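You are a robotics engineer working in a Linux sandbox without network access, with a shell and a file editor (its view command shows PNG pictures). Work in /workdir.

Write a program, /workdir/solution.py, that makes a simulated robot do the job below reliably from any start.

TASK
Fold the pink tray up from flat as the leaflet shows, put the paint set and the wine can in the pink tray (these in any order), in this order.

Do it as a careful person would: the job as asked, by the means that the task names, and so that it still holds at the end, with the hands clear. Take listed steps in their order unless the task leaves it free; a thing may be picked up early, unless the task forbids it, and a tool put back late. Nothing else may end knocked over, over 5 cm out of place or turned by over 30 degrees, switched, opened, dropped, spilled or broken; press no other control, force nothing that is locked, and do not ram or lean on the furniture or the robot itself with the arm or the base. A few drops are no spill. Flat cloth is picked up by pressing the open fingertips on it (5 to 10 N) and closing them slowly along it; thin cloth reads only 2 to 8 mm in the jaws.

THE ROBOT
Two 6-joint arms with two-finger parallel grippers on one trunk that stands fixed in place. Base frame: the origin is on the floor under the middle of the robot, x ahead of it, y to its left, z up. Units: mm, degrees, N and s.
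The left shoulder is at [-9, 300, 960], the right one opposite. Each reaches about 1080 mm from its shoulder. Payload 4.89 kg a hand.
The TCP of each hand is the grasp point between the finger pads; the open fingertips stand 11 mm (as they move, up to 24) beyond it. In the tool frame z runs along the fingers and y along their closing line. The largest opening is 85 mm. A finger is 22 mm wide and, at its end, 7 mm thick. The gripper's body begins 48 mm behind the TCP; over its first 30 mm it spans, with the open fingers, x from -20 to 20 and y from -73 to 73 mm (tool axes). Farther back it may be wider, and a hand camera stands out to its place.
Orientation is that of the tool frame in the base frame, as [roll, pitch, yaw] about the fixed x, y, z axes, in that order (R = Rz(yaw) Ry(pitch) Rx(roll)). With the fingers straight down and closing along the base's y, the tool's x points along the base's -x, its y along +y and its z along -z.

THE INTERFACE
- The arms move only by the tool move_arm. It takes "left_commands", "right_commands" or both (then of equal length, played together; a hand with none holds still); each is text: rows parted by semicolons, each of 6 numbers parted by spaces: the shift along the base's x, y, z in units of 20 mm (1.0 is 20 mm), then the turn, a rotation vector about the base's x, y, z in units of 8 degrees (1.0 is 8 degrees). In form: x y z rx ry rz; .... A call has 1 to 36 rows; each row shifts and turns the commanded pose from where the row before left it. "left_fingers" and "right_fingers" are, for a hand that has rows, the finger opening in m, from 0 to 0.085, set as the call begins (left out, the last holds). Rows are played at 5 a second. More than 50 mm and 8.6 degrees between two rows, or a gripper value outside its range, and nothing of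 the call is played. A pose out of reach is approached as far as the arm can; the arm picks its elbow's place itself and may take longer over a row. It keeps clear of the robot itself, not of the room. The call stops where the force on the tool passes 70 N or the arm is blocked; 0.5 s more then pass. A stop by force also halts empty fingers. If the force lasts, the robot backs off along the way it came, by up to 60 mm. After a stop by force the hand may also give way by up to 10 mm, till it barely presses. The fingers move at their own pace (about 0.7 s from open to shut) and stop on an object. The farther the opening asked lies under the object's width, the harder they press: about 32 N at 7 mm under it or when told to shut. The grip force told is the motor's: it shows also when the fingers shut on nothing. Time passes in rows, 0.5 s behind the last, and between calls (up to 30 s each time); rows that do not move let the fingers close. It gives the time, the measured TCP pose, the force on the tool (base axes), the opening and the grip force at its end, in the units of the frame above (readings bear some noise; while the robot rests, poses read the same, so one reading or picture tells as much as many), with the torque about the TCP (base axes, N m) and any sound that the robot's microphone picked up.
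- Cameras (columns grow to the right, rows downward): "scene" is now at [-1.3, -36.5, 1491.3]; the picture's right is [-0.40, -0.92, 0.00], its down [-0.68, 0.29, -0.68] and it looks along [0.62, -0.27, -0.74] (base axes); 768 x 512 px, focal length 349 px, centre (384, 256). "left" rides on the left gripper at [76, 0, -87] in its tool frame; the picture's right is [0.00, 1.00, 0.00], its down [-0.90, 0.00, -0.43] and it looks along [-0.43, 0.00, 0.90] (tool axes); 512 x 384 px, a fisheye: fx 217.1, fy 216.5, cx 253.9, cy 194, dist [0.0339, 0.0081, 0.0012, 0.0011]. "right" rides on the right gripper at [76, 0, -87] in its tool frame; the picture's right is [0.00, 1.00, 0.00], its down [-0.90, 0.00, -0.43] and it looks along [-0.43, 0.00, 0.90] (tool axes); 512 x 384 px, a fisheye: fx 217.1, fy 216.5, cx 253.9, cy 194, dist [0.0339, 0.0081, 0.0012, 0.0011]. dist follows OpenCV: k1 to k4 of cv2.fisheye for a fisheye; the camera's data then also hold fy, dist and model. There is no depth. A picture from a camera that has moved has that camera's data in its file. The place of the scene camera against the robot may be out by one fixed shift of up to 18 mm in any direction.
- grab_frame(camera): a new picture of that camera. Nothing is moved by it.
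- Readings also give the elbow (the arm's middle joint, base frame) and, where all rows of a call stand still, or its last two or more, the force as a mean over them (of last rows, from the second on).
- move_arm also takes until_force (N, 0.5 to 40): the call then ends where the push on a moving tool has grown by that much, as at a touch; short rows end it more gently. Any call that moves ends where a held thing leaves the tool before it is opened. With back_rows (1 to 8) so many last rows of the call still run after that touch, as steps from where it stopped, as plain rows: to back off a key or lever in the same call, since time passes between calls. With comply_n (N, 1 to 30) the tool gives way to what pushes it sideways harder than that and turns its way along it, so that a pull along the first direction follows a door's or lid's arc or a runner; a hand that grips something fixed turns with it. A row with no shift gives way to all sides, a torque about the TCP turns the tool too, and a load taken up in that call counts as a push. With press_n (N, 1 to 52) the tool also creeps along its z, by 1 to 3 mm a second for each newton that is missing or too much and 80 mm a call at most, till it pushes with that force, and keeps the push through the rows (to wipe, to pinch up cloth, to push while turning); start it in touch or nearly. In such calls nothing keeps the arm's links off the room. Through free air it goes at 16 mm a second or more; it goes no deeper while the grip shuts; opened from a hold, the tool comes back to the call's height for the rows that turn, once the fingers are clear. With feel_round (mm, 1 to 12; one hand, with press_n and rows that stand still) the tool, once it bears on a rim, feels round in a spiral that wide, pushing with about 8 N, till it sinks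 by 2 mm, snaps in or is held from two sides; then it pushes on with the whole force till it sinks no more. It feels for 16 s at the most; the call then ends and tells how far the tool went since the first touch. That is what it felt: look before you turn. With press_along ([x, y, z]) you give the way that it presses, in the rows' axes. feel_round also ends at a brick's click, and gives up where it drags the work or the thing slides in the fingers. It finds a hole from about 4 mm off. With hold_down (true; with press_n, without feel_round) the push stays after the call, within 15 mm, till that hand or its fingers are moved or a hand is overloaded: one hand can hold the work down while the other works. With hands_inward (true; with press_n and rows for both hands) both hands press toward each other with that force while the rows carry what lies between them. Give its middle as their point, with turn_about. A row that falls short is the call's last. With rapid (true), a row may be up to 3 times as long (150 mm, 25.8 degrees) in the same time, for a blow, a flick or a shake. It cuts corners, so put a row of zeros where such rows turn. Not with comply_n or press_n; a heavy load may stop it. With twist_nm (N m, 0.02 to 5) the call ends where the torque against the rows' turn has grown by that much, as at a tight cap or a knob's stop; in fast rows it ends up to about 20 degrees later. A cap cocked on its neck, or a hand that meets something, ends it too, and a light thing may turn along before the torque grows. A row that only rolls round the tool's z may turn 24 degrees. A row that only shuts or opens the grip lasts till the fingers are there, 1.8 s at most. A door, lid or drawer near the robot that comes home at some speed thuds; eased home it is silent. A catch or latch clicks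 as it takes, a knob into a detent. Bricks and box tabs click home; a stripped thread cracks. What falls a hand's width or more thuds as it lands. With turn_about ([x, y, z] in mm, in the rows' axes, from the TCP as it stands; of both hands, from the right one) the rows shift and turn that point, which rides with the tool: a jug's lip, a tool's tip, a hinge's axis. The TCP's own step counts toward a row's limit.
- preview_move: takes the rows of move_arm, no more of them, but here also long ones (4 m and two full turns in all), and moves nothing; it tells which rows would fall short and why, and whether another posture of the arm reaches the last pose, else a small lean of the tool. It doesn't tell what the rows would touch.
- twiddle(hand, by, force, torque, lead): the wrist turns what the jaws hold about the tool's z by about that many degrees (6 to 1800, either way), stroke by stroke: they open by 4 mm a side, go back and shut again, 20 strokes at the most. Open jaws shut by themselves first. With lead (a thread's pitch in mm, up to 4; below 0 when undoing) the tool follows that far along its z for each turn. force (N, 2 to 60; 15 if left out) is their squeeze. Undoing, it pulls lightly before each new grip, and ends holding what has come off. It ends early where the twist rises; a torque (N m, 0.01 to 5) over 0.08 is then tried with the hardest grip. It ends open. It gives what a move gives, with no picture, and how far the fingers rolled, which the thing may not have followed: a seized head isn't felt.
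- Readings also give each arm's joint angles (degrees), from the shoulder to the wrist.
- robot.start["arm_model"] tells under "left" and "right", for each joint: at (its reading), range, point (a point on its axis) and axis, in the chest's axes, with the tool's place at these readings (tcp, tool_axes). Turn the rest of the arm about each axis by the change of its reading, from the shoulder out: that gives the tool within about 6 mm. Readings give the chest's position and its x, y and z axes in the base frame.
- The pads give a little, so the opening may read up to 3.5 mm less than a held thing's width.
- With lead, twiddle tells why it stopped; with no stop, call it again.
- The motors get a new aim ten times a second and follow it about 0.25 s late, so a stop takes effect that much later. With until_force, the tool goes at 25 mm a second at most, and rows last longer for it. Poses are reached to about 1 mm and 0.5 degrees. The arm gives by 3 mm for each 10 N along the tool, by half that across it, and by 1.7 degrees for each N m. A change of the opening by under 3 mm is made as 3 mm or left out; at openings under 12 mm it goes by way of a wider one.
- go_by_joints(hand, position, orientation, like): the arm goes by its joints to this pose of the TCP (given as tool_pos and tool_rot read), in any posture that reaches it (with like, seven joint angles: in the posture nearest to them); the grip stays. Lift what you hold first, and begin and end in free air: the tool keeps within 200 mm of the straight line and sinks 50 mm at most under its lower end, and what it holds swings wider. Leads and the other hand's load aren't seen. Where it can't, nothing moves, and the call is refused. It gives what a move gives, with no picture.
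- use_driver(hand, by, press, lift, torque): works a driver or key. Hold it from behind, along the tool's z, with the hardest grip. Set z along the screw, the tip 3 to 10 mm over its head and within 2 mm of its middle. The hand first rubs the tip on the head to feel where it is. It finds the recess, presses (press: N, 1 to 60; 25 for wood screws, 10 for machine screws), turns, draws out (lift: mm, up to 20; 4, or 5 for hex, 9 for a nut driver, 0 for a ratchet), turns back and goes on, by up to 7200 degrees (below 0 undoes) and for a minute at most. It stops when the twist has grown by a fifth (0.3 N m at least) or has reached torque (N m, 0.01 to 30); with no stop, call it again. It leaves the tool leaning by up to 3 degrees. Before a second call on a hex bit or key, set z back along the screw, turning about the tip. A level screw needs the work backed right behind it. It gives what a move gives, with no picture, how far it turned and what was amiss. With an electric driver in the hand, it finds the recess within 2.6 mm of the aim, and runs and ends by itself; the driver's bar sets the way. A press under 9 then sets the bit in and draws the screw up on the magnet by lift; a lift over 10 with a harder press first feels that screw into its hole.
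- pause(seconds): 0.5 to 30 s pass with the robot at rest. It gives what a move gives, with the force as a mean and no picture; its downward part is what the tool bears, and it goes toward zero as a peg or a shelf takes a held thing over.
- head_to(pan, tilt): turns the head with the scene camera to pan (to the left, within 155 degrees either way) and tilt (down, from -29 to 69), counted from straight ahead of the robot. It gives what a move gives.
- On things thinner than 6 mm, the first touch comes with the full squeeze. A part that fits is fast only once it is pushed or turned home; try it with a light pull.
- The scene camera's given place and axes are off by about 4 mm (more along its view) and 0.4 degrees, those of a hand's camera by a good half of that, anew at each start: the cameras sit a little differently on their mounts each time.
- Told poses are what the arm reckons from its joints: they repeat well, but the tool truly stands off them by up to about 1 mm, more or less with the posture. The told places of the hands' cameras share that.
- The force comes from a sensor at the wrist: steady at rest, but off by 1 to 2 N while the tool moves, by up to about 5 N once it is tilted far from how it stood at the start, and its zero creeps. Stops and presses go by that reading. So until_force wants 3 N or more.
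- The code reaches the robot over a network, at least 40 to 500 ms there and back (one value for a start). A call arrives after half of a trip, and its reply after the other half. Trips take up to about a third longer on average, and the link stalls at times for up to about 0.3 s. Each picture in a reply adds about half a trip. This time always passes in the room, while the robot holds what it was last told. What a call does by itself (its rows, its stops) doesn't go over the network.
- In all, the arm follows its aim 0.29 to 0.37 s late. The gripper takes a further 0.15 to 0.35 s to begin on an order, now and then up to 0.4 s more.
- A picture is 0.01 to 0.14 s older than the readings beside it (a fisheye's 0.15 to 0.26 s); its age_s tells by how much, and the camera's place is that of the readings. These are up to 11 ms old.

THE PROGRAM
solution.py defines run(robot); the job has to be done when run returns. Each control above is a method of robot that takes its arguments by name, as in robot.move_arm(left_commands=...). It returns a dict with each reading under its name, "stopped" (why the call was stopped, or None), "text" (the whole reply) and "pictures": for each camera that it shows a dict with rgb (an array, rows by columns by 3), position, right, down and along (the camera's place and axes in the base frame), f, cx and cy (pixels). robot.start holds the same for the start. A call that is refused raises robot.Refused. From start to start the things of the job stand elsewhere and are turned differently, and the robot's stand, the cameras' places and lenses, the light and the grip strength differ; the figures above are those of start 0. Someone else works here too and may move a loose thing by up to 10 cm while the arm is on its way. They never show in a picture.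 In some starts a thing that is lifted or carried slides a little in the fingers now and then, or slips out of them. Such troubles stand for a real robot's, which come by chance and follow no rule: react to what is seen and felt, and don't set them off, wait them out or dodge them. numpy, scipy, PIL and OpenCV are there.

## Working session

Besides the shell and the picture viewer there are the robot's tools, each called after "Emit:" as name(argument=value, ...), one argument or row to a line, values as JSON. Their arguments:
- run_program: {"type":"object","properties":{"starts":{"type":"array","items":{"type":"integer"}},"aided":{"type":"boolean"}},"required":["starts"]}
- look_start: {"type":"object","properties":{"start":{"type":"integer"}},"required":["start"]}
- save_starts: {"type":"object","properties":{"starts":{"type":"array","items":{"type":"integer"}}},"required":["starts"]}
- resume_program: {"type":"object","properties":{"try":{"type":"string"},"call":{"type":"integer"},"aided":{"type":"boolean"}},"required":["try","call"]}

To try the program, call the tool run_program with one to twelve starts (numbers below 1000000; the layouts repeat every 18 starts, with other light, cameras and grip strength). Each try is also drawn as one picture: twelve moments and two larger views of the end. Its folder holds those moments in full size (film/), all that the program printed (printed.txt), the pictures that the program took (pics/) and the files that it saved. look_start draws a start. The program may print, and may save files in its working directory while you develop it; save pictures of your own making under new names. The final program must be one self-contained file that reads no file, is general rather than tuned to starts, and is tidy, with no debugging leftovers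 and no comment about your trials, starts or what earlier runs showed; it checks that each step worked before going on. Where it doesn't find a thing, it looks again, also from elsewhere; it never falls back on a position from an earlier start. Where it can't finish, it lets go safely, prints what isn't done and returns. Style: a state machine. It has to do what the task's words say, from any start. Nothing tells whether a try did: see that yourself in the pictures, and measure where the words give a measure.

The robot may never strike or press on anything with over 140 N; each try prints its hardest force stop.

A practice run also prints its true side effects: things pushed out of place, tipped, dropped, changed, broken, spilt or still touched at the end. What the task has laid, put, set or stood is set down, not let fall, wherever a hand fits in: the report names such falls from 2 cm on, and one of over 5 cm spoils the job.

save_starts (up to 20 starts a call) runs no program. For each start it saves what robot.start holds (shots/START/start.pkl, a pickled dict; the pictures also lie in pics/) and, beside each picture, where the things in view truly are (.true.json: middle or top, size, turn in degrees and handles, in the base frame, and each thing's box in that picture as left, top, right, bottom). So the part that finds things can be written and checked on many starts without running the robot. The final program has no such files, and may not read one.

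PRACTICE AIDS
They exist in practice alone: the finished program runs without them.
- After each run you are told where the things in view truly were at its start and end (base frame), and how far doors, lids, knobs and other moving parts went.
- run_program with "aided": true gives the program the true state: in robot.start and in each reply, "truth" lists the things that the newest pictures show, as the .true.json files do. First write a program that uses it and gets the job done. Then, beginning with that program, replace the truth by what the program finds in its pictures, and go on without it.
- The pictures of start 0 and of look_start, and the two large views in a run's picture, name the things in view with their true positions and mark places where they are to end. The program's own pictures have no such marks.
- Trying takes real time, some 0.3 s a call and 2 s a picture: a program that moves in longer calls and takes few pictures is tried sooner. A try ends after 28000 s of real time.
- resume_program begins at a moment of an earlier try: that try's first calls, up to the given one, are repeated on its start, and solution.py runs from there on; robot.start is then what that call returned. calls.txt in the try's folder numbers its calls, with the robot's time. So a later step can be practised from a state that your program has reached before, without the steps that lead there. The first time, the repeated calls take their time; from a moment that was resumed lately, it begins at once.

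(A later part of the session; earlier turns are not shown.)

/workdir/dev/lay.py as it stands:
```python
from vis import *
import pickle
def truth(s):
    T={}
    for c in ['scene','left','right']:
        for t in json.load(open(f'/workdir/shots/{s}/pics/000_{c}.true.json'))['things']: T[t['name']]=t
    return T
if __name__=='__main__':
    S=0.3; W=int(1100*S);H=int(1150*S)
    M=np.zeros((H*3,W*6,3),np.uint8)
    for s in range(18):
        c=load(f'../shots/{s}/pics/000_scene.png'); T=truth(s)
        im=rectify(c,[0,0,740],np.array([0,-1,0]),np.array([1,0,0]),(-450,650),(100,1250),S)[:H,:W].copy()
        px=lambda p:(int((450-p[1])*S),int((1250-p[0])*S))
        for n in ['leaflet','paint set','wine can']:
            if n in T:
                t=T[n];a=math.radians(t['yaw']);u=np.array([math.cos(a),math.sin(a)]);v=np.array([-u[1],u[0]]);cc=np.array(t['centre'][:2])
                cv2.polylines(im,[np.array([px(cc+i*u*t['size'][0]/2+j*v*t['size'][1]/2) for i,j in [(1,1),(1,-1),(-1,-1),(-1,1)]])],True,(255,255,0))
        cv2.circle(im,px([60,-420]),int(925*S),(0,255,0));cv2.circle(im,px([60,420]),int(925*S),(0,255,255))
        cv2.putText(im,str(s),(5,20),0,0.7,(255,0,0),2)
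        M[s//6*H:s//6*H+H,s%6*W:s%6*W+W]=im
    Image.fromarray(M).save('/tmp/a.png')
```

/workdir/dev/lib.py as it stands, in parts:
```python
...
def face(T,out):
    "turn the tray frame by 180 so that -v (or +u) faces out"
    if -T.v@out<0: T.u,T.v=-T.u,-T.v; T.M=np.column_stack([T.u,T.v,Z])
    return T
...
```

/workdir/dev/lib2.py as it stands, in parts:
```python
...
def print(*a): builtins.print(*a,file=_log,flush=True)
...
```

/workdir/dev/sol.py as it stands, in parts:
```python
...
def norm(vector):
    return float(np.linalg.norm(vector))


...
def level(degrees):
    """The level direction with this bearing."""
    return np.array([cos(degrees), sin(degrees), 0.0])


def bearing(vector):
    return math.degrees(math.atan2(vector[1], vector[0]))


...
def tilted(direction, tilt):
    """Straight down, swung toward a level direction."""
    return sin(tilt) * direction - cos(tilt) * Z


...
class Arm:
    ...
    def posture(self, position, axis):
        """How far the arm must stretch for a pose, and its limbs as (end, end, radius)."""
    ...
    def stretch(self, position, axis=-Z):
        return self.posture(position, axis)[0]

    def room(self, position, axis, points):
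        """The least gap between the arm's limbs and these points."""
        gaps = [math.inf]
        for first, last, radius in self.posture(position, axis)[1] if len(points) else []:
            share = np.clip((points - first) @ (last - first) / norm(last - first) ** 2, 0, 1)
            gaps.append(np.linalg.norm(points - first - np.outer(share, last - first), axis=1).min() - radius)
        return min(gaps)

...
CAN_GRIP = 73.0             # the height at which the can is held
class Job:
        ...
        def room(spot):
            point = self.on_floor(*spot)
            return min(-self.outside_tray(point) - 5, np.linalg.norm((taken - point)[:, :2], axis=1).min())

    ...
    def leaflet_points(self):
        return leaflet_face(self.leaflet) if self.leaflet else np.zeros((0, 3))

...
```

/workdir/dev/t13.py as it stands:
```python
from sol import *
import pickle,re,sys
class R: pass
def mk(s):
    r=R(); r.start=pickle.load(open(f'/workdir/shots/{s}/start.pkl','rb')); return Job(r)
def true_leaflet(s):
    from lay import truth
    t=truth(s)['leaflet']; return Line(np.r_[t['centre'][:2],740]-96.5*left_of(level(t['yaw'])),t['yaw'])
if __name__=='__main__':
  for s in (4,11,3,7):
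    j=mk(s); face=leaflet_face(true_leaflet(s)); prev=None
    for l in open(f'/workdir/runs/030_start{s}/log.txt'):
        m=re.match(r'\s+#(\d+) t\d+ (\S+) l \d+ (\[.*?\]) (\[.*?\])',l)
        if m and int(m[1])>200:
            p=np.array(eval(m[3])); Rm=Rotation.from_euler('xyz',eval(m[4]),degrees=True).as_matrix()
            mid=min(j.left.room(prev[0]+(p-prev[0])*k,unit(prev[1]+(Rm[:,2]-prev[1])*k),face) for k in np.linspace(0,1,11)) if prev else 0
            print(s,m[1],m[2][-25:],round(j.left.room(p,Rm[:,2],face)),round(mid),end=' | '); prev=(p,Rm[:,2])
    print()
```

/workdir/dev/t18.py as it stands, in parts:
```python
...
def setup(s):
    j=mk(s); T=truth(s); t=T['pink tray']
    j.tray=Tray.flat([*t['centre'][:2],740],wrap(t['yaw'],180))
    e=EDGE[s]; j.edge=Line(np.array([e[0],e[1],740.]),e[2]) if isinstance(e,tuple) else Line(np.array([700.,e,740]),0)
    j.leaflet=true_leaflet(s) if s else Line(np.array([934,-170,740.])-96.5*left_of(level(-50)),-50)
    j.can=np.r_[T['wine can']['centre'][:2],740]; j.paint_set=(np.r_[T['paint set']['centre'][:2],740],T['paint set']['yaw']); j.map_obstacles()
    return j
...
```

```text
truly, parts that move: pink tray left back ear turns from 90 (shut) to 0 (open) degrees: -0 at the start, -27.7 to 146.1 on the way, 89.6 at the end; pink tray right front ear turns from 90 (shut) to 0 (open) degrees: -0 at the start, -27.7 to 147.7 on the way, 89.6 at the end; pink tray back wall turns from 90 (shut) to 0 (open) degrees: -0 at the start, -0 to 149.4 on the way, 89.9 at the end; pink tray left outer wall turns from 90 (shut) to 0 (open) degrees: 0 at the start, -2 to 90.5 on the way, 89.5 at the end; pink tray right inner wall turns from 90 (shut) to 0 (open) degrees: -0 at the start, -0 to 105.6 on the way, 90.1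 at the end; pink tray left wall top turns from 90 (shut) to 0 (open) degrees: -0 at the start, -0 to 103.9 on the way, 88.4 at the end; pink tray right wall top turns from 90 (shut) to 0 (open) degrees: -0 at the start, -0 to 100.7 on the way, 89.1 at the end; pink tray right outer wall turns from 90 (shut) to 0 (open) degrees: 0 at the start, -3.2 to 89.9 on the way, 89.5 at the end
The tray is folded and loaded.

start 107: the program ran to its end; ended at 518 s after 234 calls; force stops 0; side effects: none; picture: runs/035_start107/film.png
truly, at the start (base frame, mm): pink tray middle [680.0, 31.0, 741.0], turned -42.0 degrees; paint set middle [393.0, -11.0, 758.0], turned -48.0 degrees; pink tray inside top [682.0, 34.0, 742.0], turned -42.0 degrees; wine can middle [994.0, -19.0, 787.0], turned 103.0 degrees; pink tray right front ear middle [721.0, -134.0, 741.0], turned to -0.0 degrees (shut 90.0, open 0.0); pink tray front wall middle [615.0, -42.0, 741.0], turned to -0.0 degrees (shut 90.0, open 0.0); pink tray left inner wall middle [536.0, 160.0, 741.0], turned to -0.0 degrees (shut 90.0, open 0.0); leaflet middle [730.0, 354.0, 873.0], turned -13.0 degrees; pink tray left wall top middle [557.0, 141.0, 741.0], turned to -0.0 degrees (shut 90.0, open 0.0); pink tray left back ear middle [639.0, 195.0, 741.0], turned to -0.0 degrees (shut 90.0, open 0.0); pink tray left outer wall middle [578.0, 122.0, 741.0], turned to 0.0 degrees (shut 90.0, open 0.0); pink tray right outer wall middle [782.0, -60.0, 741.0], turned to 0.0 degrees (shut 90.0, open 0.0); pink tray right wall top middle [803.0, -79.0, 741.0], turned to -0.0 degrees (shut 90.0, open 0.0); pink tray right inner wall middle [824.0, -98.0, 741.0], turned to -0.0 degrees (shut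 90.0, open 0.0); pink tray left front ear middle [512.0, 53.0, 741.0], turned to -0.0 degrees (shut 90.0, open 0.0); pink tray back wall middle [744.0, 103.0, 741.0], turned to -0.0 degrees (shut 90.0, open 0.0)
truly, at the end (base frame, mm): pink tray middle [693.0, -11.0, 741.0], turned -90.0 degrees; paint set middle [695.0, -43.0, 760.0], turned 1.0 degrees; pink tray inside top [697.0, -11.0, 742.0], turned -90.0 degrees; wine can middle [696.0, 35.0, 789.0], turned 115.0 degrees; pink tray right wall top middle [694.0, -120.0, 793.0], turned to 89.1 degrees (shut 90.0, open 0.0); pink tray right outer wall middle [694.0, -122.0, 767.0], turned to 89.5 degrees (shut 90.0, open 0.0); pink tray right inner wall middle [694.0, -117.0, 767.0], turned to 90.1 degrees (shut 90.0, open 0.0); pink tray right front ear middle [654.0, -120.0, 765.0], turned to 89.6 degrees (shut 90.0, open 0.0); pink tray right back ear middle [733.0, -119.0, 766.0], turned to 89.6 degrees (shut 90.0, open 0.0); pink tray front wall middle [622.0, -12.0, 767.0], turned to 90.1 degrees (shut 90.0, open 0.0); pink tray back wall middle [764.0, -10.0, 767.0], turned to 89.3 degrees (shut 90.0, open 0.0); pink tray left wall top middle [692.0, 98.0, 793.0], turned to 88.6 degrees (shut 90.0, open 0.0); pink tray left inner wall middle [692.0, 95.0, 767.0], turned to 90.6 degrees (shut 90.0, open 0.0); pink tray left outer wall middle [692.0, 100.0, 767.0], turned to 89.5 degrees (shut 90.0, open 0.0); pink tray left front ear middle [653.0, 97.0, 765.0], turned to 89.6 degrees (shut 90.0, open 0.0); pink tray left back ear middle [731.0, 98.0, 766.0], turned to 89.6 degrees (shut 90.0, open 0.0)
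truly, parts that move: pink tray right front ear turns from 90 (shut) to 0 (open) degrees: -0 at the start, -28.2 to 149.5 on the way, 89.6 at the end; pink tray front wall turns from 90 (shut) to 0 (open) degrees: -0 at the start, -0 to 150.3 on the way, 90.1 at the end; pink tray left inner wall turns from 90 (shut) to 0 (open) degrees: -0 at the start, -0 to 106.3 on the way, 90.6 at the end; pink tray left wall top turns from 90 (shut) to 0 (open) degrees: -0 at the start, -0 to 103.5 on the way, 88.6 at the end; pink tray left back ear turns from 90 (shut) to 0 (open) degrees: -0 at the start, -30.6 to 150.8 on the way, 89.6 at the end; pink tray left outer wall turns from 90 (shut) to 0 (open) degrees: 0 at the start, -1.2 to 90.5 on the way, 89.5 at the end; pink tray right outer wall turns from 90 (shut) to 0 (open) degrees: 0 at the start, -1.6 to 90.5 on the way, 89.5 at the end; pink tray right wall top turns from 90 (shut) to 0 (open) degrees: -0 at the start, -0 to 104.1 on the way, 89.1 at the end
The tray is folded and loaded.

start 92: the program ran to its end; ended at 670 s after 242 calls; force stops 0; side effects: none; picture: runs/035_start92/film.png
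truly, at the start (base frame, mm): pink tray middle [657.0, -210.0, 741.0], turned -31.0 degrees; paint set middle [380.0, -258.0, 758.0], turned 45.0 degrees; pink tray inside top [659.0, -207.0, 742.0], turned -31.0 degrees; wine can middle [980.0, -186.0, 787.0], turned -60.0 degrees; leaflet middle [590.0, 170.0, 873.0], turned 8.0 degrees; pink tray left back ear middle [587.0, -56.0, 741.0], turned to 0.0 degrees (shut 90.0, open 0.0); pink tray back wall middle [708.0, -127.0, 741.0], turned to 0.0 degrees (shut 90.0, open 0.0); pink tray left wall top middle [516.0, -124.0, 741.0], turned to 0.0 degrees (shut 90.0, open 0.0); pink tray left outer wall middle [540.0, -139.0, 741.0], turned to 0.0 degrees (shut 90.0, open 0.0); pink tray left inner wall middle [492.0, -110.0, 741.0], turned to 0.0 degrees (shut 90.0, open 0.0); pink tray front wall middle [607.0, -293.0, 741.0], turned to 0.0 degrees (shut 90.0, open 0.0); pink tray right front ear middle [727.0, -365.0, 741.0], turned to 0.0 degrees (shut 90.0, open 0.0); pink tray left front ear middle [488.0, -219.0, 741.0], turned to 0.0 degrees (shut 90.0, open 0.0); pink tray right back ear middle [826.0, -201.0, 741.0], turned to 0.0 degrees (shut 90.0, open 0.0); pink tray right outer wall middle [774.0, -281.0, 741.0], turned to 0.0 degrees (shut 90.0, open 0.0); pink tray right wall top middle [798.0, -296.0, 741.0], turned to 0.0 degrees (shut 90.0, open 0.0)
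truly, at the end (base frame, mm): pink tray middle [673.0, -212.0, 741.0], turned 89.0 degrees; paint set middle [675.0, -244.0, 760.0], turned -1.0 degrees; pink tray inside top [669.0, -212.0, 742.0], turned 89.0 degrees; wine can middle [679.0, -169.0, 789.0], turned -53.0 degrees; pink tray left wall top middle [671.0, -321.0, 793.0], turned to 88.5 degrees (shut 90.0, open 0.0); pink tray left outer wall middle [671.0, -323.0, 767.0], turned to 89.5 degrees (shut 90.0, open 0.0); pink tray left inner wall middle [671.0, -318.0, 767.0], turned to 90.7 degrees (shut 90.0, open 0.0); pink tray left front ear middle [711.0, -321.0, 766.0], turned to 89.6 degrees (shut 90.0, open 0.0); pink tray left back ear middle [632.0, -320.0, 766.0], turned to 89.6 degrees (shut 90.0, open 0.0); pink tray front wall middle [744.0, -213.0, 767.0], turned to 89.3 degrees (shut 90.0, open 0.0); pink tray back wall middle [602.0, -211.0, 767.0], turned to 89.9 degrees (shut 90.0, open 0.0); leaflet middle [590.0, 170.0, 873.0], turned 8.0 degrees; pink tray right wall top middle [675.0, -103.0, 793.0], turned to 88.8 degrees (shut 90.0, open 0.0); pink tray right inner wall middle [675.0, -106.0, 767.0], turned to 90.4 degrees (shut 90.0, open 0.0); pink tray right outer wall middle [675.0, -101.0, 767.0], turned to 89.5 degrees (shut 90.0, open 0.0); pink tray right front ear middle [714.0, -104.0, 766.0], turned to 89.6 degrees (shut 90.0, open 0.0)
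truly, parts that move: pink tray left back ear turns from 90 (shut) to 0 (open) degrees: 0 at the start, -27.7 to 154.3 on the way, 89.6 at the end; pink tray back wall turns from 90 (shut) to 0 (open) degrees: 0 at the start, 0 to 149.5 on the way, 89.9 at the end; pink tray left wall top turns from 90 (shut) to 0 (open) degrees: 0 at the start, 0 to 104.2 on the way, 88.5 at the end; pink tray left outer wall turns from 90 (shut) to 0 (open) degrees: 0 at the start, -2 to 90.5 on the way, 89.5 at the end; pink tray left inner wall turns from 90 (shut) to 0 (open) degrees: 0 at the start, 0 to 107.7 on the way, 90.7 at the end; pink tray front wall turns from 90 (shut) to 0 (open) degrees: 0 at the start, 0 to 150 on the way, 89.3 at the end; pink tray right front ear turns from 90 (shut) to 0 (open) degrees: 0 at the start, -27.7 to 151.2 on the way, 89.6 at the end; pink tray left front ear turns from 90 (shut) to 0 (open) degrees: 0 at the start, -27.7 to 145.5 on the way, 89.6 at the end
The tray is folded and loaded.

start 96: the program ran to its end; ended at 614 s after 258 calls; force stops 0; side effects: none; picture: runs/035_start96/film.png
truly, at the start (base frame, mm): pink tray middle [746.0, -159.0, 741.0], turned 33.0 degrees; paint set middle [391.0, -169.0, 758.0], turned 42.0 degrees; pink tray inside top [744.0, -156.0, 742.0], turned 33.0 degrees; wine can middle [1006.0, -242.0, 787.0], turned -49.0 degrees; leaflet middle [626.0, 177.0, 873.0], turned -14.0 degrees; pink tray left front ear middle [682.0, -316.0, 741.0], turned to 0.0 degrees (shut 90.0, open 0.0); pink tray left inner wall middle [585.0, -266.0, 741.0], turned to 0.0 degrees (shut 90.0, open 0.0); pink tray left wall top middle [608.0, -250.0, 741.0], turned to 0.0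 degrees (shut 90.0, open 0.0); pink tray left outer wall middle [632.0, -235.0, 741.0], turned to 0.0 degrees (shut 90.0, open 0.0); pink tray front wall middle [800.0, -240.0, 741.0], turned to 0.0 degrees (shut 90.0, open 0.0); pink tray left back ear middle [577.0, -157.0, 741.0], turned to 0.0 degrees (shut 90.0, open 0.0); pink tray back wall middle [693.0, -78.0, 741.0], turned to 0.0 degrees (shut 90.0, open 0.0); pink tray right back ear middle [811.0, -2.0, 741.0], turned to 0.0 degrees (shut 90.0, open 0.0)
truly, at the end (base frame, mm): pink tray middle [677.0, -211.0, 741.0], turned 90.0 degrees; paint set middle [679.0, -243.0, 760.0], turned 0.0 degrees; pink tray inside top [673.0, -211.0, 742.0], turned 90.0 degrees; wine can middle [677.0, -167.0, 789.0], turned -37.0 degrees; pink tray left wall top middle [676.0, -320.0, 793.0], turned to 88.6 degrees (shut 90.0, open 0.0); pink tray left outer wall middle [676.0, -322.0, 767.0], turned to 89.5 degrees (shut 90.0, open 0.0); pink tray left inner wall middle [676.0, -317.0, 767.0], turned to 90.6 degrees (shut 90.0, open 0.0); pink tray left front ear middle [716.0, -320.0, 766.0], turned to 89.6 degrees (shut 90.0, open 0.0); pink tray left back ear middle [637.0, -319.0, 766.0], turned to 89.6 degrees (shut 90.0, open 0.0); pink tray front wall middle [748.0, -211.0, 767.0], turned to 89.3 degrees (shut 90.0, open 0.0); pink tray back wall middle [606.0, -210.0, 767.0], turned to 89.8 degrees (shut 90.0, open 0.0); pink tray right wall top middle [678.0, -102.0, 793.0], turned to 89.1 degrees (shut 90.0, open 0.0); leaflet middle [626.0, 177.0, 873.0], turned -14.0 degrees; pink tray right inner wall middle [678.0, -105.0, 767.0], turned to 90.1 degrees (shut 90.0, open 0.0); pink tray right outer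 wall middle [678.0, -100.0, 767.0], turned to 89.5 degrees (shut 90.0, open 0.0); pink tray right front ear middle [717.0, -102.0, 766.0], turned to 89.6 degrees (shut 90.0, open 0.0)
truly, parts that move: pink tray left front ear turns from 90 (shut) to 0 (open) degrees: 0 at the start, -27.7 to 144.2 on the way, 89.6 at the end; pink tray left inner wall turns from 90 (shut) to 0 (open) degrees: 0 at the start, 0 to 106.9 on the way, 90.6 at the end; pink tray left wall top turns from 90 (shut) to 0 (open) degrees: 0 at the start, 0 to 104.2 on the way, 88.6 at the end; pink tray left outer wall turns from 90 (shut) to 0 (open) degrees: 0 at the start, -2 to 90.5 on the way, 89.5 at the end; pink tray front wall turns from 90 (shut) to 0 (open) degrees: 0 at the start, 0 to 150 on the way, 89.3 at the end; pink tray left back ear turns from 90 (shut) to 0 (open) degrees: 0 at the start, -27.7 to 151.9 on the way, 89.6 at the end; pink tray back wall turns from 90 (shut) to 0 (open) degrees: 0 at the start, 0 to 149.9 on the way, 89.8 at the end; pink tray right back ear turns from 90 (shut) to 0 (open) degrees: 0 at the start, -27.7 to 144.9 on the way, 89.6 at the end
While trying to put the paint set in the tray: the right hand stopped in row 12 (right hand): the held thing left the tool; the commanded pose is now the measured one.
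The tray is folded and loaded.

start 101: the program ran to its end; ended at 613 s after 259 calls; force stops 0; side effects: none; picture: runs/035_start101/film.png
truly, at the start (base frame, mm): pink tray middle [659.0, -28.0, 741.0], turned 0.0 degrees; paint set middle [327.0, 30.0, 758.0], turned -171.0 degrees; pink tray inside top [659.0, -24.0, 742.0], turned 0.0 degrees; wine can middle [1050.0, 64.0, 787.0], turned -9.0 degrees; leaflet middle [594.0, 277.0, 873.0], turned -21.0 degrees; pink tray left front ear middle [519.0, -125.0, 741.0], turned to -0.0 degrees (shut 90.0, open 0.0); pink tray front wall middle [660.0, -125.0, 741.0], turned to -0.0 degrees (shut 90.0, open 0.0); pink tray left outer wall middle [522.0, -29.0, 741.0], turned to 0.0 degrees (shut 90.0, open 0.0); pink tray left wall top middle [493.0, -29.0, 741.0], turned to -0.0 degrees (shut 90.0, open 0.0); pink tray left inner wall middle [465.0, -29.0, 741.0], turned to -0.0 degrees (shut 90.0, open 0.0); pink tray right front ear middle [800.0, -122.0, 741.0], turned to -0.0 degrees (shut 90.0, open 0.0); pink tray left back ear middle [518.0, 67.0, 741.0], turned to -0.0 degrees (shut 90.0, open 0.0); pink tray back wall middle [658.0, 69.0, 741.0], turned to -0.0 degrees (shut 90.0, open 0.0); pink tray right outer wall middle [796.0, -27.0, 741.0], turned to 0.0 degrees (shut 90.0, open 0.0); pink tray right wall top middle [824.0, -26.0, 741.0], turned to -0.0 degrees (shut 90.0, open 0.0)
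truly, at the end (base frame, mm): pink tray middle [605.0, -12.0, 741.0], turned 90.0 degrees; paint set middle [607.0, -44.0, 760.0], turned -180.0 degrees; pink tray inside top [601.0, -12.0, 742.0], turned 90.0 degrees; wine can middle [605.0, 32.0, 789.0], turned 4.0 degrees; pink tray left wall top middle [606.0, -121.0, 793.0], turned to 88.6 degrees (shut 90.0, open 0.0); pink tray left outer wall middle [606.0, -123.0, 767.0], turned to 89.5 degrees (shut 90.0, open 0.0); pink tray left inner wall middle [606.0, -118.0, 767.0], turned to 90.6 degrees (shut 90.0, open 0.0); pink tray back wall middle [534.0, -12.0, 767.0], turned to 90.0 degrees (shut 90.0, open 0.0); pink tray front wall middle [676.0, -11.0, 767.0], turned to 89.3 degrees (shut 90.0, open 0.0); leaflet middle [611.0, 295.0, 873.0], turned -15.0 degrees; pink tray right wall top middle [604.0, 97.0, 793.0], turned to 88.6 degrees (shut 90.0, open 0.0); pink tray right inner wall middle [604.0, 94.0, 767.0], turned to 90.6 degrees (shut 90.0, open 0.0); pink tray right outer wall middle [604.0, 99.0, 767.0], turned to 89.5 degrees (shut 90.0, open 0.0); pink tray right back ear middle [565.0, 96.0, 765.0], turned to 89.6 degrees (shut 90.0, open 0.0); pink tray right front ear middle [644.0, 97.0, 766.0], turned to 89.6 degrees (shut 90.0, open 0.0)
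truly, parts that move: pink tray left front ear turns from 90 (shut) to 0 (open) degrees: -0 at the start, -27.5 to 145.2 on the way, 89.6 at the end; pink tray front wall turns from 90 (shut) to 0 (open) degrees: -0 at the start, -0 to 148.9 on the way, 89.3 at the end; pink tray left outer wall turns from 90 (shut) to 0 (open) degrees: 0 at the start, -2 to 90.5 on the way, 89.5 at the end; pink tray left wall top turns from 90 (shut) to 0 (open) degrees: -0 at the start, -0 to 104.2 on the way, 88.6 at the end; pink tray left inner wall turns from 90 (shut) to 0 (open) degrees: -0 at the start, -0 to 107 on the way, 90.6 at the end; pink tray right front ear turns from 90 (shut) to 0 (open) degrees: -0 at the start, -27.5 to 142.6 on the way, 89.6 at the end; pink tray left back ear turns from 90 (shut) to 0 (open) degrees: -0 at the start, -27.7 to 146.9 on the way, 89.6 at the end; pink tray back wall turns from 90 (shut) to 0 (open) degrees: -0 at the start, -0.1 to 149.9 on the way, 90 at the end
While trying to put the paint set in the tray: the right hand stopped in row 10 (right hand): the held thing left the tool; the commanded pose is now the measured one.
The tray is folded and loaded.

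start 104: the program ran to its end; ended at 613 s after 238 calls; force stops 0; side effects: none; picture: runs/035_start104/film.png
truly, at the start (base frame, mm): pink tray middle [664.0, -141.0, 741.0], turned -5.0 degrees; paint set middle [390.0, -216.0, 758.0], turned 73.0 degrees; pink tray inside top [664.0, -137.0, 742.0], turned -5.0 degrees; wine can middle [1076.0, -131.0, 787.0], turned -112.0 degrees; pink tray front wall middle [655.0, -238.0, 741.0], turned to -0.0 degrees (shut 90.0, open 0.0); pink tray right front ear middle [795.0, -249.0, 741.0], turned to -0.0 degrees (shut 90.0, open 0.0); leaflet middle [722.0, 179.0, 873.0], turned -17.0 degrees; pink tray left back ear middle [533.0, -33.0, 741.0], turned to -0.0 degrees (shut 90.0, open 0.0); pink tray left front ear middle [516.0, -223.0, 741.0], turned to -0.0 degrees (shut 90.0, open 0.0); pink tray back wall middle [673.0, -44.0, 741.0], turned to -0.0 degrees (shut 90.0, open 0.0); pink tray left outer wall middle [527.0, -129.0, 741.0], turned to 0.0 degrees (shut 90.0, open 0.0); pink tray left wall top middle [499.0, -126.0, 741.0], turned to -0.0 degrees (shut 90.0, open 0.0); pink tray left inner wall middle [471.0, -123.0, 741.0], turned to -0.0 degrees (shut 90.0, open 0.0); pink tray right outer wall middle [800.0, -154.0, 741.0], turned to 0.0 degrees (shut 90.0, open 0.0); pink tray right wall top middle [828.0, -156.0, 741.0], turned to -0.0 degrees (shut 90.0, open 0.0); pink tray right inner wall middle [856.0, -159.0, 741.0], turned to -0.0 degrees (shut 90.0, open 0.0)
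truly, at the end (base frame, mm): pink tray middle [673.0, -161.0, 741.0], turned 90.0 degrees; paint set middle [674.0, -193.0, 760.0], turned 0.0 degrees; pink tray inside top [669.0, -161.0, 742.0], turned 90.0 degrees; wine can middle [672.0, -116.0, 789.0], turned -103.0 degrees; pink tray left wall top middle [672.0, -270.0, 793.0], turned to 88.6 degrees (shut 90.0, open 0.0); pink tray left outer wall middle [672.0, -272.0, 767.0], turned to 89.5 degrees (shut 90.0, open 0.0); pink tray left inner wall middle [672.0, -267.0, 767.0], turned to 90.6 degrees (shut 90.0, open 0.0); pink tray left front ear middle [712.0, -270.0, 766.0], turned to 89.6 degrees (shut 90.0, open 0.0); pink tray left back ear middle [633.0, -269.0, 766.0], turned to 89.6 degrees (shut 90.0, open 0.0); pink tray front wall middle [744.0, -161.0, 767.0], turned to 89.3 degrees (shut 90.0, open 0.0); pink tray back wall middle [602.0, -161.0, 767.0], turned to 89.9 degrees (shut 90.0, open 0.0); pink tray right wall top middle [673.0, -52.0, 793.0], turned to 88.9 degrees (shut 90.0, open 0.0); pink tray right inner wall middle [673.0, -55.0, 767.0], turned to 90.3 degrees (shut 90.0, open 0.0); pink tray right outer wall middle [673.0, -50.0, 767.0], turned to 89.5 degrees (shut 90.0, open 0.0); pink tray right front ear middle [713.0, -53.0, 766.0], turned to 89.6 degrees (shut 90.0, open 0.0); pink tray right back ear middle [634.0, -52.0, 766.0], turned to 89.6 degrees (shut 90.0, open 0.0)
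truly, parts that move: pink tray front wall turns from 90 (shut) to 0 (open) degrees: -0 at the start, -0 to 151.6 on the way, 89.3 at the end; pink tray right front ear turns from 90 (shut) to 0 (open) degrees: -0 at the start, -34.3 to 148.4 on the way, 89.6 at the end; pink tray left back ear turns from 90 (shut) to 0 (open) degrees: -0 at the start, -27.7 to 152.1 on the way, 89.6 at the end; pink tray left front ear turns from 90 (shut) to 0 (open) degrees: -0 at the start, -34.3 to 144.1 on the way, 89.6 at the end; pink tray back wall turns from 90 (shut) to 0 (open) degrees: -0 at the start, -0.1 to 150.1 on the way, 89.9 at the end; pink tray left outer wall turns from 90 (shut) to 0 (open) degrees: 0 at the start, -2 to 90.5 on the way, 89.5 at the end; pink tray left wall top turns from 90 (shut) to 0 (open) degrees: -0 at the start, -0 to 104.2 on the way, 88.6 at the end; pink tray left inner wall turns from 90 (shut) to 0 (open) degrees: -0 at the start, -0 to 106 on the way, 90.6 at the end
The tray is folded and loaded.

start 98: the program ran to its end; ended at 649 s after 243 calls; force stops 0; side effects: none; picture: runs/035_start98/film.png
truly, at the start (base frame, mm): pink tray middle [762.0, 10.0, 741.0], turned 27.0 degrees; paint set middle [417.0, -28.0, 758.0], turned -59.0 degrees; pink tray inside top [761.0, 13.0, 742.0], turned 27.0 degrees; wine can middle [1033.0, 124.0, 787.0], turned -49.0 degrees; leaflet middle [593.0, 283.0, 873.0], turned 9.0 degrees; pink tray left inner wall middle [590.0, -77.0, 741.0], turned to -0.0 degrees (shut 90.0, open 0.0); pink tray left front ear middle [680.0, -138.0, 741.0], turned to -0.0 degrees (shut 90.0, open 0.0); pink tray left wall top middle [615.0, -64.0, 741.0], turned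 to -0.0 degrees (shut 90.0, open 0.0); pink tray left outer wall middle [640.0, -51.0, 741.0], turned to 0.0 degrees (shut 90.0, open 0.0); pink tray left back ear middle [594.0, 33.0, 741.0], turned to -0.0 degrees (shut 90.0, open 0.0); pink tray front wall middle [806.0, -77.0, 741.0], turned to -0.0 degrees (shut 90.0, open 0.0); pink tray back wall middle [719.0, 97.0, 741.0], turned to -0.0 degrees (shut 90.0, open 0.0); pink tray right back ear middle [845.0, 158.0, 741.0], turned to -0.0 degrees (shut 90.0, open 0.0)
truly, at the end (base frame, mm): pink tray middle [800.0, -12.0, 741.0], turned 90.0 degrees; paint set middle [801.0, -44.0, 760.0], turned -1.0 degrees; pink tray inside top [796.0, -12.0, 742.0], turned 90.0 degrees; wine can middle [801.0, 33.0, 789.0], turned -47.0 degrees; pink tray left wall top middle [800.0, -121.0, 793.0], turned to 88.8 degrees (shut 90.0, open 0.0); pink tray left outer wall middle [800.0, -123.0, 767.0], turned to 89.5 degrees (shut 90.0, open 0.0); pink tray left inner wall middle [800.0, -118.0, 767.0], turned to 90.4 degrees (shut 90.0, open 0.0); pink tray front wall middle [872.0, -12.0, 767.0], turned to 89.3 degrees (shut 90.0, open 0.0); pink tray back wall middle [729.0, -12.0, 767.0], turned to 90.1 degrees (shut 90.0, open 0.0); leaflet middle [593.0, 283.0, 873.0], turned 9.0 degrees; pink tray right wall top middle [801.0, 97.0, 793.0], turned to 88.9 degrees (shut 90.0, open 0.0); pink tray right inner wall middle [801.0, 94.0, 767.0], turned to 90.3 degrees (shut 90.0, open 0.0); pink tray right outer wall middle [801.0, 99.0, 767.0], turned to 89.5 degrees (shut 90.0, open 0.0); pink tray right front ear middle [840.0, 97.0, 766.0], turned to 89.6 degrees (shut 90.0, open 0.0); pink tray right back ear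 middle [761.0, 97.0, 765.0], turned to 89.6 degrees (shut 90.0, open 0.0)
truly, parts that move: pink tray left inner wall turns from 90 (shut) to 0 (open) degrees: -0 at the start, -0 to 106.5 on the way, 90.4 at the end; pink tray left front ear turns from 90 (shut) to 0 (open) degrees: -0 at the start, -27.7 to 144.8 on the way, 89.6 at the end; pink tray left wall top turns from 90 (shut) to 0 (open) degrees: -0 at the start, -0 to 104.1 on the way, 88.8 at the end; pink tray left outer wall turns from 90 (shut) to 0 (open) degrees: 0 at the start, -2 to 90.5 on the way, 89.5 at the end; pink tray left back ear turns from 90 (shut) to 0 (open) degrees: -0 at the start, -29.7 to 151.1 on the way, 89.6 at the end; pink tray front wall turns from 90 (shut) to 0 (open) degrees: -0 at the start, -0 to 149.9 on the way, 89.3 at the end; pink tray back wall turns from 90 (shut) to 0 (open) degrees: -0 at the start, -0.1 to 150.6 on the way, 90.1 at the end; pink tray right back ear turns from 90 (shut) to 0 (open) degrees: -0 at the start, -29.7 to 144.8 on the way, 89.6 at the end
The tray is folded and loaded.
```

```bash
cd /workdir; grep -n -B8 -A3 'moved leaflet' runs/035_start101/log.txt | cut -c1-220 | head -60; echo; sed -n '/STATE load_paint_set/,/STATE load_can/p' runs/035_start101/log.txt | cut -c1-200 | grep -v 'fit match' | head -48
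```

```text
352-   #234 t554 make_way_for/stand_by/fly r 5 [606.7, -212.1, 911.0] [180.0, -0.0, -180.0] F [-1.0, -0.0, -0.0] g 85.2 j6 8  
353-   #235 t556 load_can/locate_can/fly l 6 [985.6, 53.2, 865.4] [-180.0, 40.0, -169.0] F [-0.0, -2.0, 0.0] g 85.2 j6 23  
354-   #236 t556 locate_can/view/view grab_frame left
355-  CAN 0.1s [1055.0, 65.0, 740.0] true ([1050.0, 64.0, 787.0], -9.0)
356-   #237 t559 HOOK/load_can/move l 8 [1028.6, 61.0, 826.0] [-180.0, 40.0, -169.0] F [-0.0, -2.0, 0.0] g 85.2 j6 22  
357-   #238 t561 load_can/take/grip l 1 [1028.7, 61.1, 826.1] [-180.0, 40.0, -169.0] F [-0.0, -2.0, 1.0] g 52.0 j6 22  
358-   #239 t564 HOOK/load_can/move l 11 [952.4, 24.8, 828.9] [-180.0, 40.0, -169.0] F [0.0, -2.0, -2.0] g 52.0 j6 25  
359-      TRUTH moved wine can [1050.0, 64.0, 787.0] -> [974.0, 28.0, 790.0] yaw -9.0 tilt 0
360:      TRUTH moved leaflet [594.0, 277.0, 873.0] -> [611.0, 295.0, 873.0] yaw -15.0 tilt 0
361-   #240 t566 load_can/set_down/probe l 8 [952.5, 23.6, 825.9] [-180.0, 40.0, -169.0] F [0.0, -2.0, 1.0] g 52.0 j6 25  STOP stopped in row 4 (left hand): the force on the tool changed by as much as was asked; the comm
362-      TRUTH moved wine can [974.0, 28.0, 790.0] -> [974.0, 27.0, 787.0] yaw -9.0 tilt 0
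363-   #241 t567 HOOK/load_can/grip l 1 [952.5, 23.6, 825.9] [-180.0, 40.0, -169.0] F [1.0, -1.0, 1.0] g 85.2 j6 25  

STATE load_paint_set after call 200 t485
  PAINT 0.4s None true ([327.0, 30.0, 758.0], -171.0)
   #201 t489 load_paint_set/locate_paint_set/fly r 9 [325.5, 29.6, 889.6] [180.0, 0.0, -171.0] F [-1.0, -1.0, -0.0] g 85.2 j6 36  
   #202 t489 locate_paint_set/view/view grab_frame right
  PAINT 0.6s ([327.0, 30.0, 740.0], 189) true ([327.0, 30.0, 758.0], -171.0)
   #203 t491 load_paint_set/locate_paint_set/fly r 5 [327.2, 29.1, 844.5] [180.0, 0.0, -171.0] F [-1.0, -1.0, -0.0] g 85.2 j6 35  
   #204 t491 locate_paint_set/view/view grab_frame right
  PAINT 0.7s ([327.0, 29.0, 740.0], 189) true ([327.0, 30.0, 758.0], -171.0)
   #205 t494 HOOK/load_paint_set/fly r 3 [327.0, 29.0, 802.9] [180.0, 0.0, -171.0] F [-1.0, -0.0, 0.0] g 85.2 j6 36  
   #206 t496 HOOK/load_paint_set/probe r 7 [327.2, 29.0, 769.1] [180.0, 0.0, -171.0] F [-0.0, -0.0, -0.0] g 85.2 j6 36  
   #207 t498 load_paint_set/take/grip r 1 [327.1, 29.0, 769.3] [180.0, 0.0, -171.0] F [-0.0, -0.0, 0.0] g 35.2 j6 35  
   #208 t500 load_paint_set/put_in_tray/move r 16 [444.7, -1.6, 847.2] [-180.0, 0.0, -172.0] F [-1.0, -1.0, -0.0] g 22.8 j6 25  STOP stopped in row 10 (right hand): the held thing left the tool; the c
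      TRUTH moved paint set [327.0, 29.0, 758.0] -> [430.0, 2.0, 758.0] yaw -171.0 tilt 0
TROUBLE the right hand stopped in row 10 (right hand): the held thing left the tool; the commanded pose is now the measured one
   #209 t502 clear_hands/let_go/grip r 1 [444.9, -1.6, 847.0] [-180.0, 0.0, -172.0] F [-1.0, -0.0, 0.0] g 46.8 j6 26  
   #210 t503 clear_hands/let_go/move r 4 [444.8, -1.8, 917.4] [-180.0, 0.0, -172.0] F [-1.0, -0.0, -1.0] g 46.8 j6 26  
   #211 t506 clear_hands/stand_by/fly r 8 [606.4, -212.2, 910.4] [-180.0, 0.0, -180.0] F [-1.0, -0.0, 0.0] g 85.2 j6 8  
STATE load_paint_set after call 211 t506
   #212 t509 look/view_from_above/fly r 7 [661.5, -11.5, 910.3] [180.0, 0.0, -179.0] F [-1.0, -1.0, -0.0] g 85.2 j6 23  
   #213 t509 view_from_above/view/view grab_frame right
  READ 0.2s [606.4, -11.7, 740.4, 450.5] [92, 92, 90, 90, 90, 90, 90, 90, 90, 90, 90, 90]
  TRUE      [605.0, -12.0, 741.0, 450.0] [89, 90, 90, 90, 90, 90, 90, 89, 91, 90, 89, 91]
  PAINT 0.4s None true ([430.0, 2.0, 758.0], -171.0)
   #214 t512 search_table/stand_by/fly r 7 [606.2, -211.5, 910.6] [-180.0, 0.0, 180.0] F [-1.0, 1.0, -0.0] g 85.2 j6 8  
   #215 t512 search_table/scene_view/view grab_frame scene
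   #216 t512 search_table/view/view grab_frame right
  PAINT 2.6s ([430.0, 3.0, 740.0], 189) true ([430.0, 2.0, 758.0], -171.0)
  CAN 0.1s [1058.0, 62.0, 740.0] true ([1050.0, 64.0, 787.0], -9.0)
   #217 t518 load_paint_set/locate_paint_set/fly r 8 [429.5, 2.5, 890.1] [180.0, -0.0, -171.0] F [-0.0, -1.0, 0.0] g 85.2 j6 26  
   #218 t518 locate_paint_set/view/view grab_frame right
  PAINT 0.8s ([430.0, 1.0, 740.0], 189) true ([430.0, 2.0, 758.0], -171.0)
   #219 t520 load_paint_set/locate_paint_set/fly r 5 [429.6, 1.5, 845.2] [180.0, -0.0, -171.0] F [-1.0, -1.0, 1.0] g 85.2 j6 26  
   #220 t520 locate_paint_set/view/view grab_frame right
  PAINT 0.8s ([430.0, 2.0, 740.0], 189) true ([430.0, 2.0, 758.0], -171.0)
   #221 t523 HOOK/load_paint_set/fly r 3 [429.9, 1.7, 802.4] [180.0, -0.0, -171.0] F [-1.0, -0.0, -0.0] g 85.2 j6 26  
   #222 t525 HOOK/load_paint_set/probe r 7 [430.5, 2.0, 769.3] [180.0, -0.0, -171.0] F [-1.0, -0.0, 0.0] g 85.2 j6 26  
   #223 t527 load_paint_set/take/grip r 1 [430.5, 2.0, 769.5] [180.0, -0.0, -171.0] F [-1.0, -0.0, 0.0] g 34.8 j6 26  
   #224 t530 load_paint_set/put_in_tray/move r 12 [607.2, -44.7, 847.1] [180.0, -0.0, -180.0] F [-1.0, -1.0, -2.0] g 34.8 j6 22  
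      TRUTH moved paint set [430.0, 2.0, 758.0] -> [607.0, -45.0, 836.0] yaw -180.0 tilt 0
   #225 t533 load_paint_set/put_in_tray/probe r 10 [607.0, -43.9, 797.0] [180.0, -0.0, -180.0] F [-1.0, -0.0, -1.0] g 34.8 j6 22  
      TRUTH moved paint set [607.0, -45.0, 836.0] -> [607.0, -44.0, 786.0] yaw -180.0 tilt 0
   #226 t536 put_in_tray/set_down/probe r 17 [607.2, -43.8, 771.4] [180.0, -0.0, -180.0] F [-2.0, -0.0, 0.0] g 34.8 j6 22  STOP stopped in row 13 (right hand): the force on the tool changed by as much
      TRUTH moved paint set [607.0, -44.0, 786.0] -> [607.0, -44.0, 760.0] yaw -180.0 tilt 0
   #227 t538 HOOK/load_paint_set/grip r 1 [607.2, -43.9, 771.4] [180.0, -0.0, -180.0] F [-1.0, -0.0, -0.0] g 55.2 j6 22  
   #228 t540 HOOK/load_paint_set/move r 4 [606.7, -44.2, 841.5] [180.0, -0.0, -180.0] F [-0.0, -0.0, -1.0] g 55.2 j6 22  
STATE load_paint_set after call 228 t540
   #229 t542 look/view_from_above/fly r 6 [661.7, -11.2, 910.3] [180.0, -0.0, -180.0] F [-1.0, -1.0, -1.0] g 85.2 j6 23  
   #230 t542 view_from_above/view/view grab_frame right
```

```bash
cd /workdir; sed -n '/STATE load_paint_set/,/STATE load_can/p' runs/035_start96/log.txt | cut -c1-200 | grep -E 'put_in|moved|TROUBLE|take' | head -20; grep -H -E 'TROUBLE' runs/035_*/log.txt | cut -c1-150
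```

```text
   #221 t534 load_paint_set/take/grip r 1 [389.7, -169.3, 769.6] [-180.0, -0.0, -138.0] F [-0.0, 1.0, 0.0] g 35.3 j6 -23  
   #222 t538 load_paint_set/put_in_tray/move r 16 [570.5, -215.2, 846.9] [-180.0, -0.0, -154.0] F [-0.0, 0.0, 0.0] g 23.5 j6 -19  STOP stopped in row 12 (right hand): the held thing left the tool; the
      TRUTH moved paint set [391.0, -169.0, 758.0] -> [515.0, -203.0, 758.0] yaw 40.0 tilt 0
TROUBLE the right hand stopped in row 12 (right hand): the held thing left the tool; the commanded pose is now the measured one
   #237 t564 load_paint_set/take/grip r 1 [513.4, -203.9, 770.0] [180.0, 0.0, -141.0] F [-0.0, 1.0, 1.0] g 35.3 j6 -29  
   #238 t567 load_paint_set/put_in_tray/move r 11 [676.6, -242.7, 847.1] [180.0, 0.0, 179.0] F [-1.0, 1.0, -1.0] g 35.3 j6 5  
      TRUTH moved paint set [515.0, -203.0, 758.0] -> [679.0, -243.0, 835.0] yaw 0.0 tilt 0
   #239 t570 load_paint_set/put_in_tray/probe r 10 [676.9, -242.7, 797.4] [180.0, 0.0, 179.0] F [-0.0, 1.0, -0.0] g 35.3 j6 5  
      TRUTH moved paint set [679.0, -243.0, 835.0] -> [679.0, -243.0, 785.0] yaw 0.0 tilt 0
   #240 t574 put_in_tray/set_down/probe r 17 [677.2, -242.5, 771.7] [180.0, 0.0, 179.0] F [0.0, 1.0, 0.0] g 35.3 j6 5  STOP stopped in row 13 (right hand): the force on the tool changed by as much as 
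      TRUTH moved paint set [679.0, -243.0, 785.0] -> [679.0, -243.0, 760.0] yaw 0.0 tilt 0
runs/035_start101/log.txt:TROUBLE the right hand stopped in row 10 (right hand): the held thing left the tool; the commanded pose is now the measured 
runs/035_start96/log.txt:TROUBLE the right hand stopped in row 12 (right hand): the held thing left the tool; the commanded pose is now the measured o
```

```bash
cd /workdir; sed -n '/STATE load_can/,$p' runs/035_start101/log.txt | cut -c1-170 | grep -v 'fit match' | head -14; grep LEAFLET runs/035_start101/log.txt; for d in runs/03[23]_start{65,83}; do [ -d $d ] && grep -E 'CANGRIP|load_can/move l' $d/log.txt | cut -c1-140 | head -6; done; cd dev; cat > /tmp/t.py <<'EOF'
from t18 import *
j=setup(11); face=j.leaflet_points(); a=j.left
def R(rpy): return Rotation.from_euler('xyz',rpy,degrees=True).as_matrix()
for p in ([985.6,53.2,865.4],[1028.6,61,826],[990,43,829],[952.4,24.8,828.9]):
    ax=R([-180,40,-169])[:,2]; p=np.array(p)
    st,limbs=a.posture(p,ax)
    gaps=[]
    for first,last,radius in limbs:
        share=np.clip((face-first)@(last-first)/norm(last-first)**2,0,1)
        gaps.append(round(np.linalg.norm(face-first-np.outer(share,last-first),axis=1).min()-radius))
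    print(p,round(st),gaps,[np.round(x).tolist() for x in limbs[0][:2]])
print(np.round(face[[0,19,-20,-1]]))
EOF
PYTHONPATH=. python /tmp/t.py
```

```text
STATE load_can after call 230 t542
  CANGRIP 1.3s left 10 43 27 85.0
   #231 t546 make_way_for/stand_by/fly r 7 [605.8, -212.3, 910.0] [180.0, -0.0, -180.0] F [-1.0, 0.0, -0.0] g 85.2 j6 8  
   #232 t551 load_can/locate_can/fly l 12 [929.0, 38.9, 930.6] [-180.0, 28.0, -170.0] F [-0.0, -1.0, 0.0] g 85.2 j6 26  
   #233 t551 locate_can/view/view grab_frame left
  CAN 0.1s [1055.0, 65.0, 740.0] true ([1050.0, 64.0, 787.0], -9.0)
  CANGRIP 1.3s left 10 40 27 85.0
   #234 t554 make_way_for/stand_by/fly r 5 [606.7, -212.1, 911.0] [180.0, -0.0, -180.0] F [-1.0, -0.0, -0.0] g 85.2 j6 8  
   #235 t556 load_can/locate_can/fly l 6 [985.6, 53.2, 865.4] [-180.0, 40.0, -169.0] F [-0.0, -2.0, 0.0] g 85.2 j6 23  
   #236 t556 locate_can/view/view grab_frame left
  CAN 0.1s [1055.0, 65.0, 740.0] true ([1050.0, 64.0, 787.0], -9.0)
   #237 t559 HOOK/load_can/move l 8 [1028.6, 61.0, 826.0] [-180.0, 40.0, -169.0] F [-0.0, -2.0, 0.0] g 85.2 j6 22  
   #238 t561 load_can/take/grip l 1 [1028.7, 61.1, 826.1] [-180.0, 40.0, -169.0] F [-0.0, -2.0, 1.0] g 52.0 j6 22  
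   #239 t564 HOOK/load_can/move l 11 [952.4, 24.8, 828.9] [-180.0, 40.0, -169.0] F [0.0, -2.0, -2.0] g 52.0 j6 25  
  LEAFLET 1.4s ([593.0, 280.0, 740.0], np.float64(-20.5)) true ([594.0, 277.0, 873.0], -21.0)
  CANGRIP 0.9s right 26 55 27 73.0
  CANGRIP 1.1s right 26 58 27 85.0
  CANGRIP 1.9s right 26 37 0 73.0
  CANGRIP 2.0s right 26 34 0 73.0
  CANGRIP 1.0s right 26 58 27 73.0
  CANGRIP 1.1s right 26 58 27 73.0
  CANGRIP 2.4s right 26 34 0 73.0
  CANGRIP 3.0s right 26 34 0 73.0Traceback (most recent call last):
  File "/tmp/t.py", line 1, in <module>
    from t18 import *
  File "/workdir/dev/t18.py", line 1, in <module>
    from t13 import *
  File "/workdir/dev/t13.py", line 1, in <module>
    from sol import *
  File "/workdir/dev/sol.py", line 13, in <module>
    import cv2
ModuleNotFoundError: No module named 'cv2'
```

```bash
cd /workdir/dev; echo $PYTHONPATH; cp /tmp/t.py t20.py; python t20.py; cat t13.py | head -30
```

```text
[985.6  53.2 865.4] 778 [9, 95, 12, 166] [[439.0, 287.0, 1101.0], [796.0, 169.0, 992.0]]
[1028.6   61.   826. ] 814 [-25, 31, 12, 170] [[463.0, 290.0, 993.0], [836.0, 176.0, 952.0]]
[990  43 829] 786 [-1, 81, 5, 165] [[447.0, 281.0, 1069.0], [802.0, 160.0, 956.0]]
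[952.4  24.8 828.9] 761 [19, 113, 22, 159] [[430.0, 272.0, 1106.0], [769.0, 143.0, 956.0]]
[[ 363.  262.  740.]
 [ 418.  405. 1005.]
 [ 755.  112.  740.]
 [ 810.  254. 1005.]]
from sol import *
import pickle,re,sys
class R: pass
def mk(s):
    r=R(); r.start=pickle.load(open(f'/workdir/shots/{s}/start.pkl','rb')); return Job(r)
def true_leaflet(s):
    from lay import truth
    t=truth(s)['leaflet']; return Line(np.r_[t['centre'][:2],740]-96.5*left_of(level(t['yaw'])),t['yaw'])
if __name__=='__main__':
  for s in (4,11,3,7):
    j=mk(s); face=leaflet_face(true_leaflet(s)); prev=None
    for l in open(f'/workdir/runs/030_start{s}/log.txt'):
        m=re.match(r'\s+#(\d+) t\d+ (\S+) l \d+ (\[.*?\]) (\[.*?\])',l)
        if m and int(m[1])>200:
            p=np.array(eval(m[3])); Rm=Rotation.from_euler('xyz',eval(m[4]),degrees=True).as_matrix()
            mid=min(j.left.room(prev[0]+(p-prev[0])*k,unit(prev[1]+(Rm[:,2]-prev[1])*k),face) for k in np.linspace(0,1,11)) if prev else 0
            print(s,m[1],m[2][-25:],round(j.left.room(p,Rm[:,2],face)),round(mid),end=' | '); prev=(p,Rm[:,2])
    print()
```

```bash
cd /workdir/dev; cat > t20.py <<'EOF'
from t18 import *
for s in (11,4,3,7,8):
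  j=setup(s); face=j.leaflet_points(); print('layout',s,j.can, 'dist R %.0f L %.0f'%(norm((j.can-j.right.base)[:2]),norm((j.can-j.left.base)[:2])))
  for a in (j.right,j.left):
    for tilt in (40,49,58,64,70,76):
        row=[]
        for higher in (0,12,17):
            best=None
            for swing in range(-30,31,5):
                ahead=level(bearing(j.can-a.base)+swing); grip=(CAN_GRIP+higher)*Z-27*ahead; ax=tilted(ahead,tilt)
                st=a.stretch(j.can+grip,ax); rm=a.room(j.can+grip,ax,face)
                k=st if a is j.right else -rm+5*max(0,st-815)
                if best is None or k<best[0]: best=(k,swing,round(st),round(rm))
            row.append(best[1:])
        if s==11 or tilt==58: print('  ',a.name,tilt,row)
EOF
python t20.py
```

```text
layout 11 [1050.   64.  740.] dist R 1102 L 1052
   right 40 [(0, 833, 195), (0, 833, 200), (0, 833, 202)]
   right 49 [(0, 819, 183), (0, 818, 189), (0, 818, 191)]
   right 58 [(0, 813, 170), (0, 811, 175), (0, 811, 177)]
   right 64 [(0, 813, 159), (0, 812, 165), (0, 811, 167)]
   right 70 [(0, 818, 150), (0, 816, 154), (0, 815, 156)]
   right 76 [(0, 826, 144), (0, 824, 146), (0, 822, 148)]
   left 40 [(30, 809, -29), (30, 809, -24), (30, 808, -21)]
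   left 49 [(30, 799, -37), (30, 798, -33), (30, 798, -30)]
   left 58 [(-30, 786, -43), (-30, 785, -38), (-30, 785, -36)]
   left 64 [(-25, 782, -51), (-25, 780, -46), (-25, 779, -45)]
   left 70 [(-20, 781, -49), (10, 771, -54), (-25, 786, -52)]
   left 76 [(-15, 785, -50), (-15, 783, -52), (-10, 776, -53)]
layout 4 [999.  54. 740.] dist R 1052 L 1008
   right 58 [(0, 762, 146), (0, 761, 152), (0, 760, 154)]
   left 58 [(30, 753, 12), (30, 751, 19), (30, 751, 21)]
layout 3 [1030.  123.  740.] dist R 1112 L 1014
   right 58 [(0, 822, 183), (0, 821, 188), (0, 820, 190)]
   left 58 [(30, 759, 48), (30, 758, 54), (30, 757, 56)]
layout 7 [1033.  113.  740.] dist R 1109 L 1020
   right 58 [(0, 820, 119), (0, 819, 125), (0, 818, 127)]
   left 58 [(30, 765, 10), (30, 764, 16), (30, 763, 19)]
layout 8 [1033.  124.  740.] dist R 1115 L 1017
   right 58 [(0, 825, 184), (0, 824, 190), (0, 823, 192)]
   left 58 [(30, 762, -17), (30, 760, -12), (30, 760, -10)]
```

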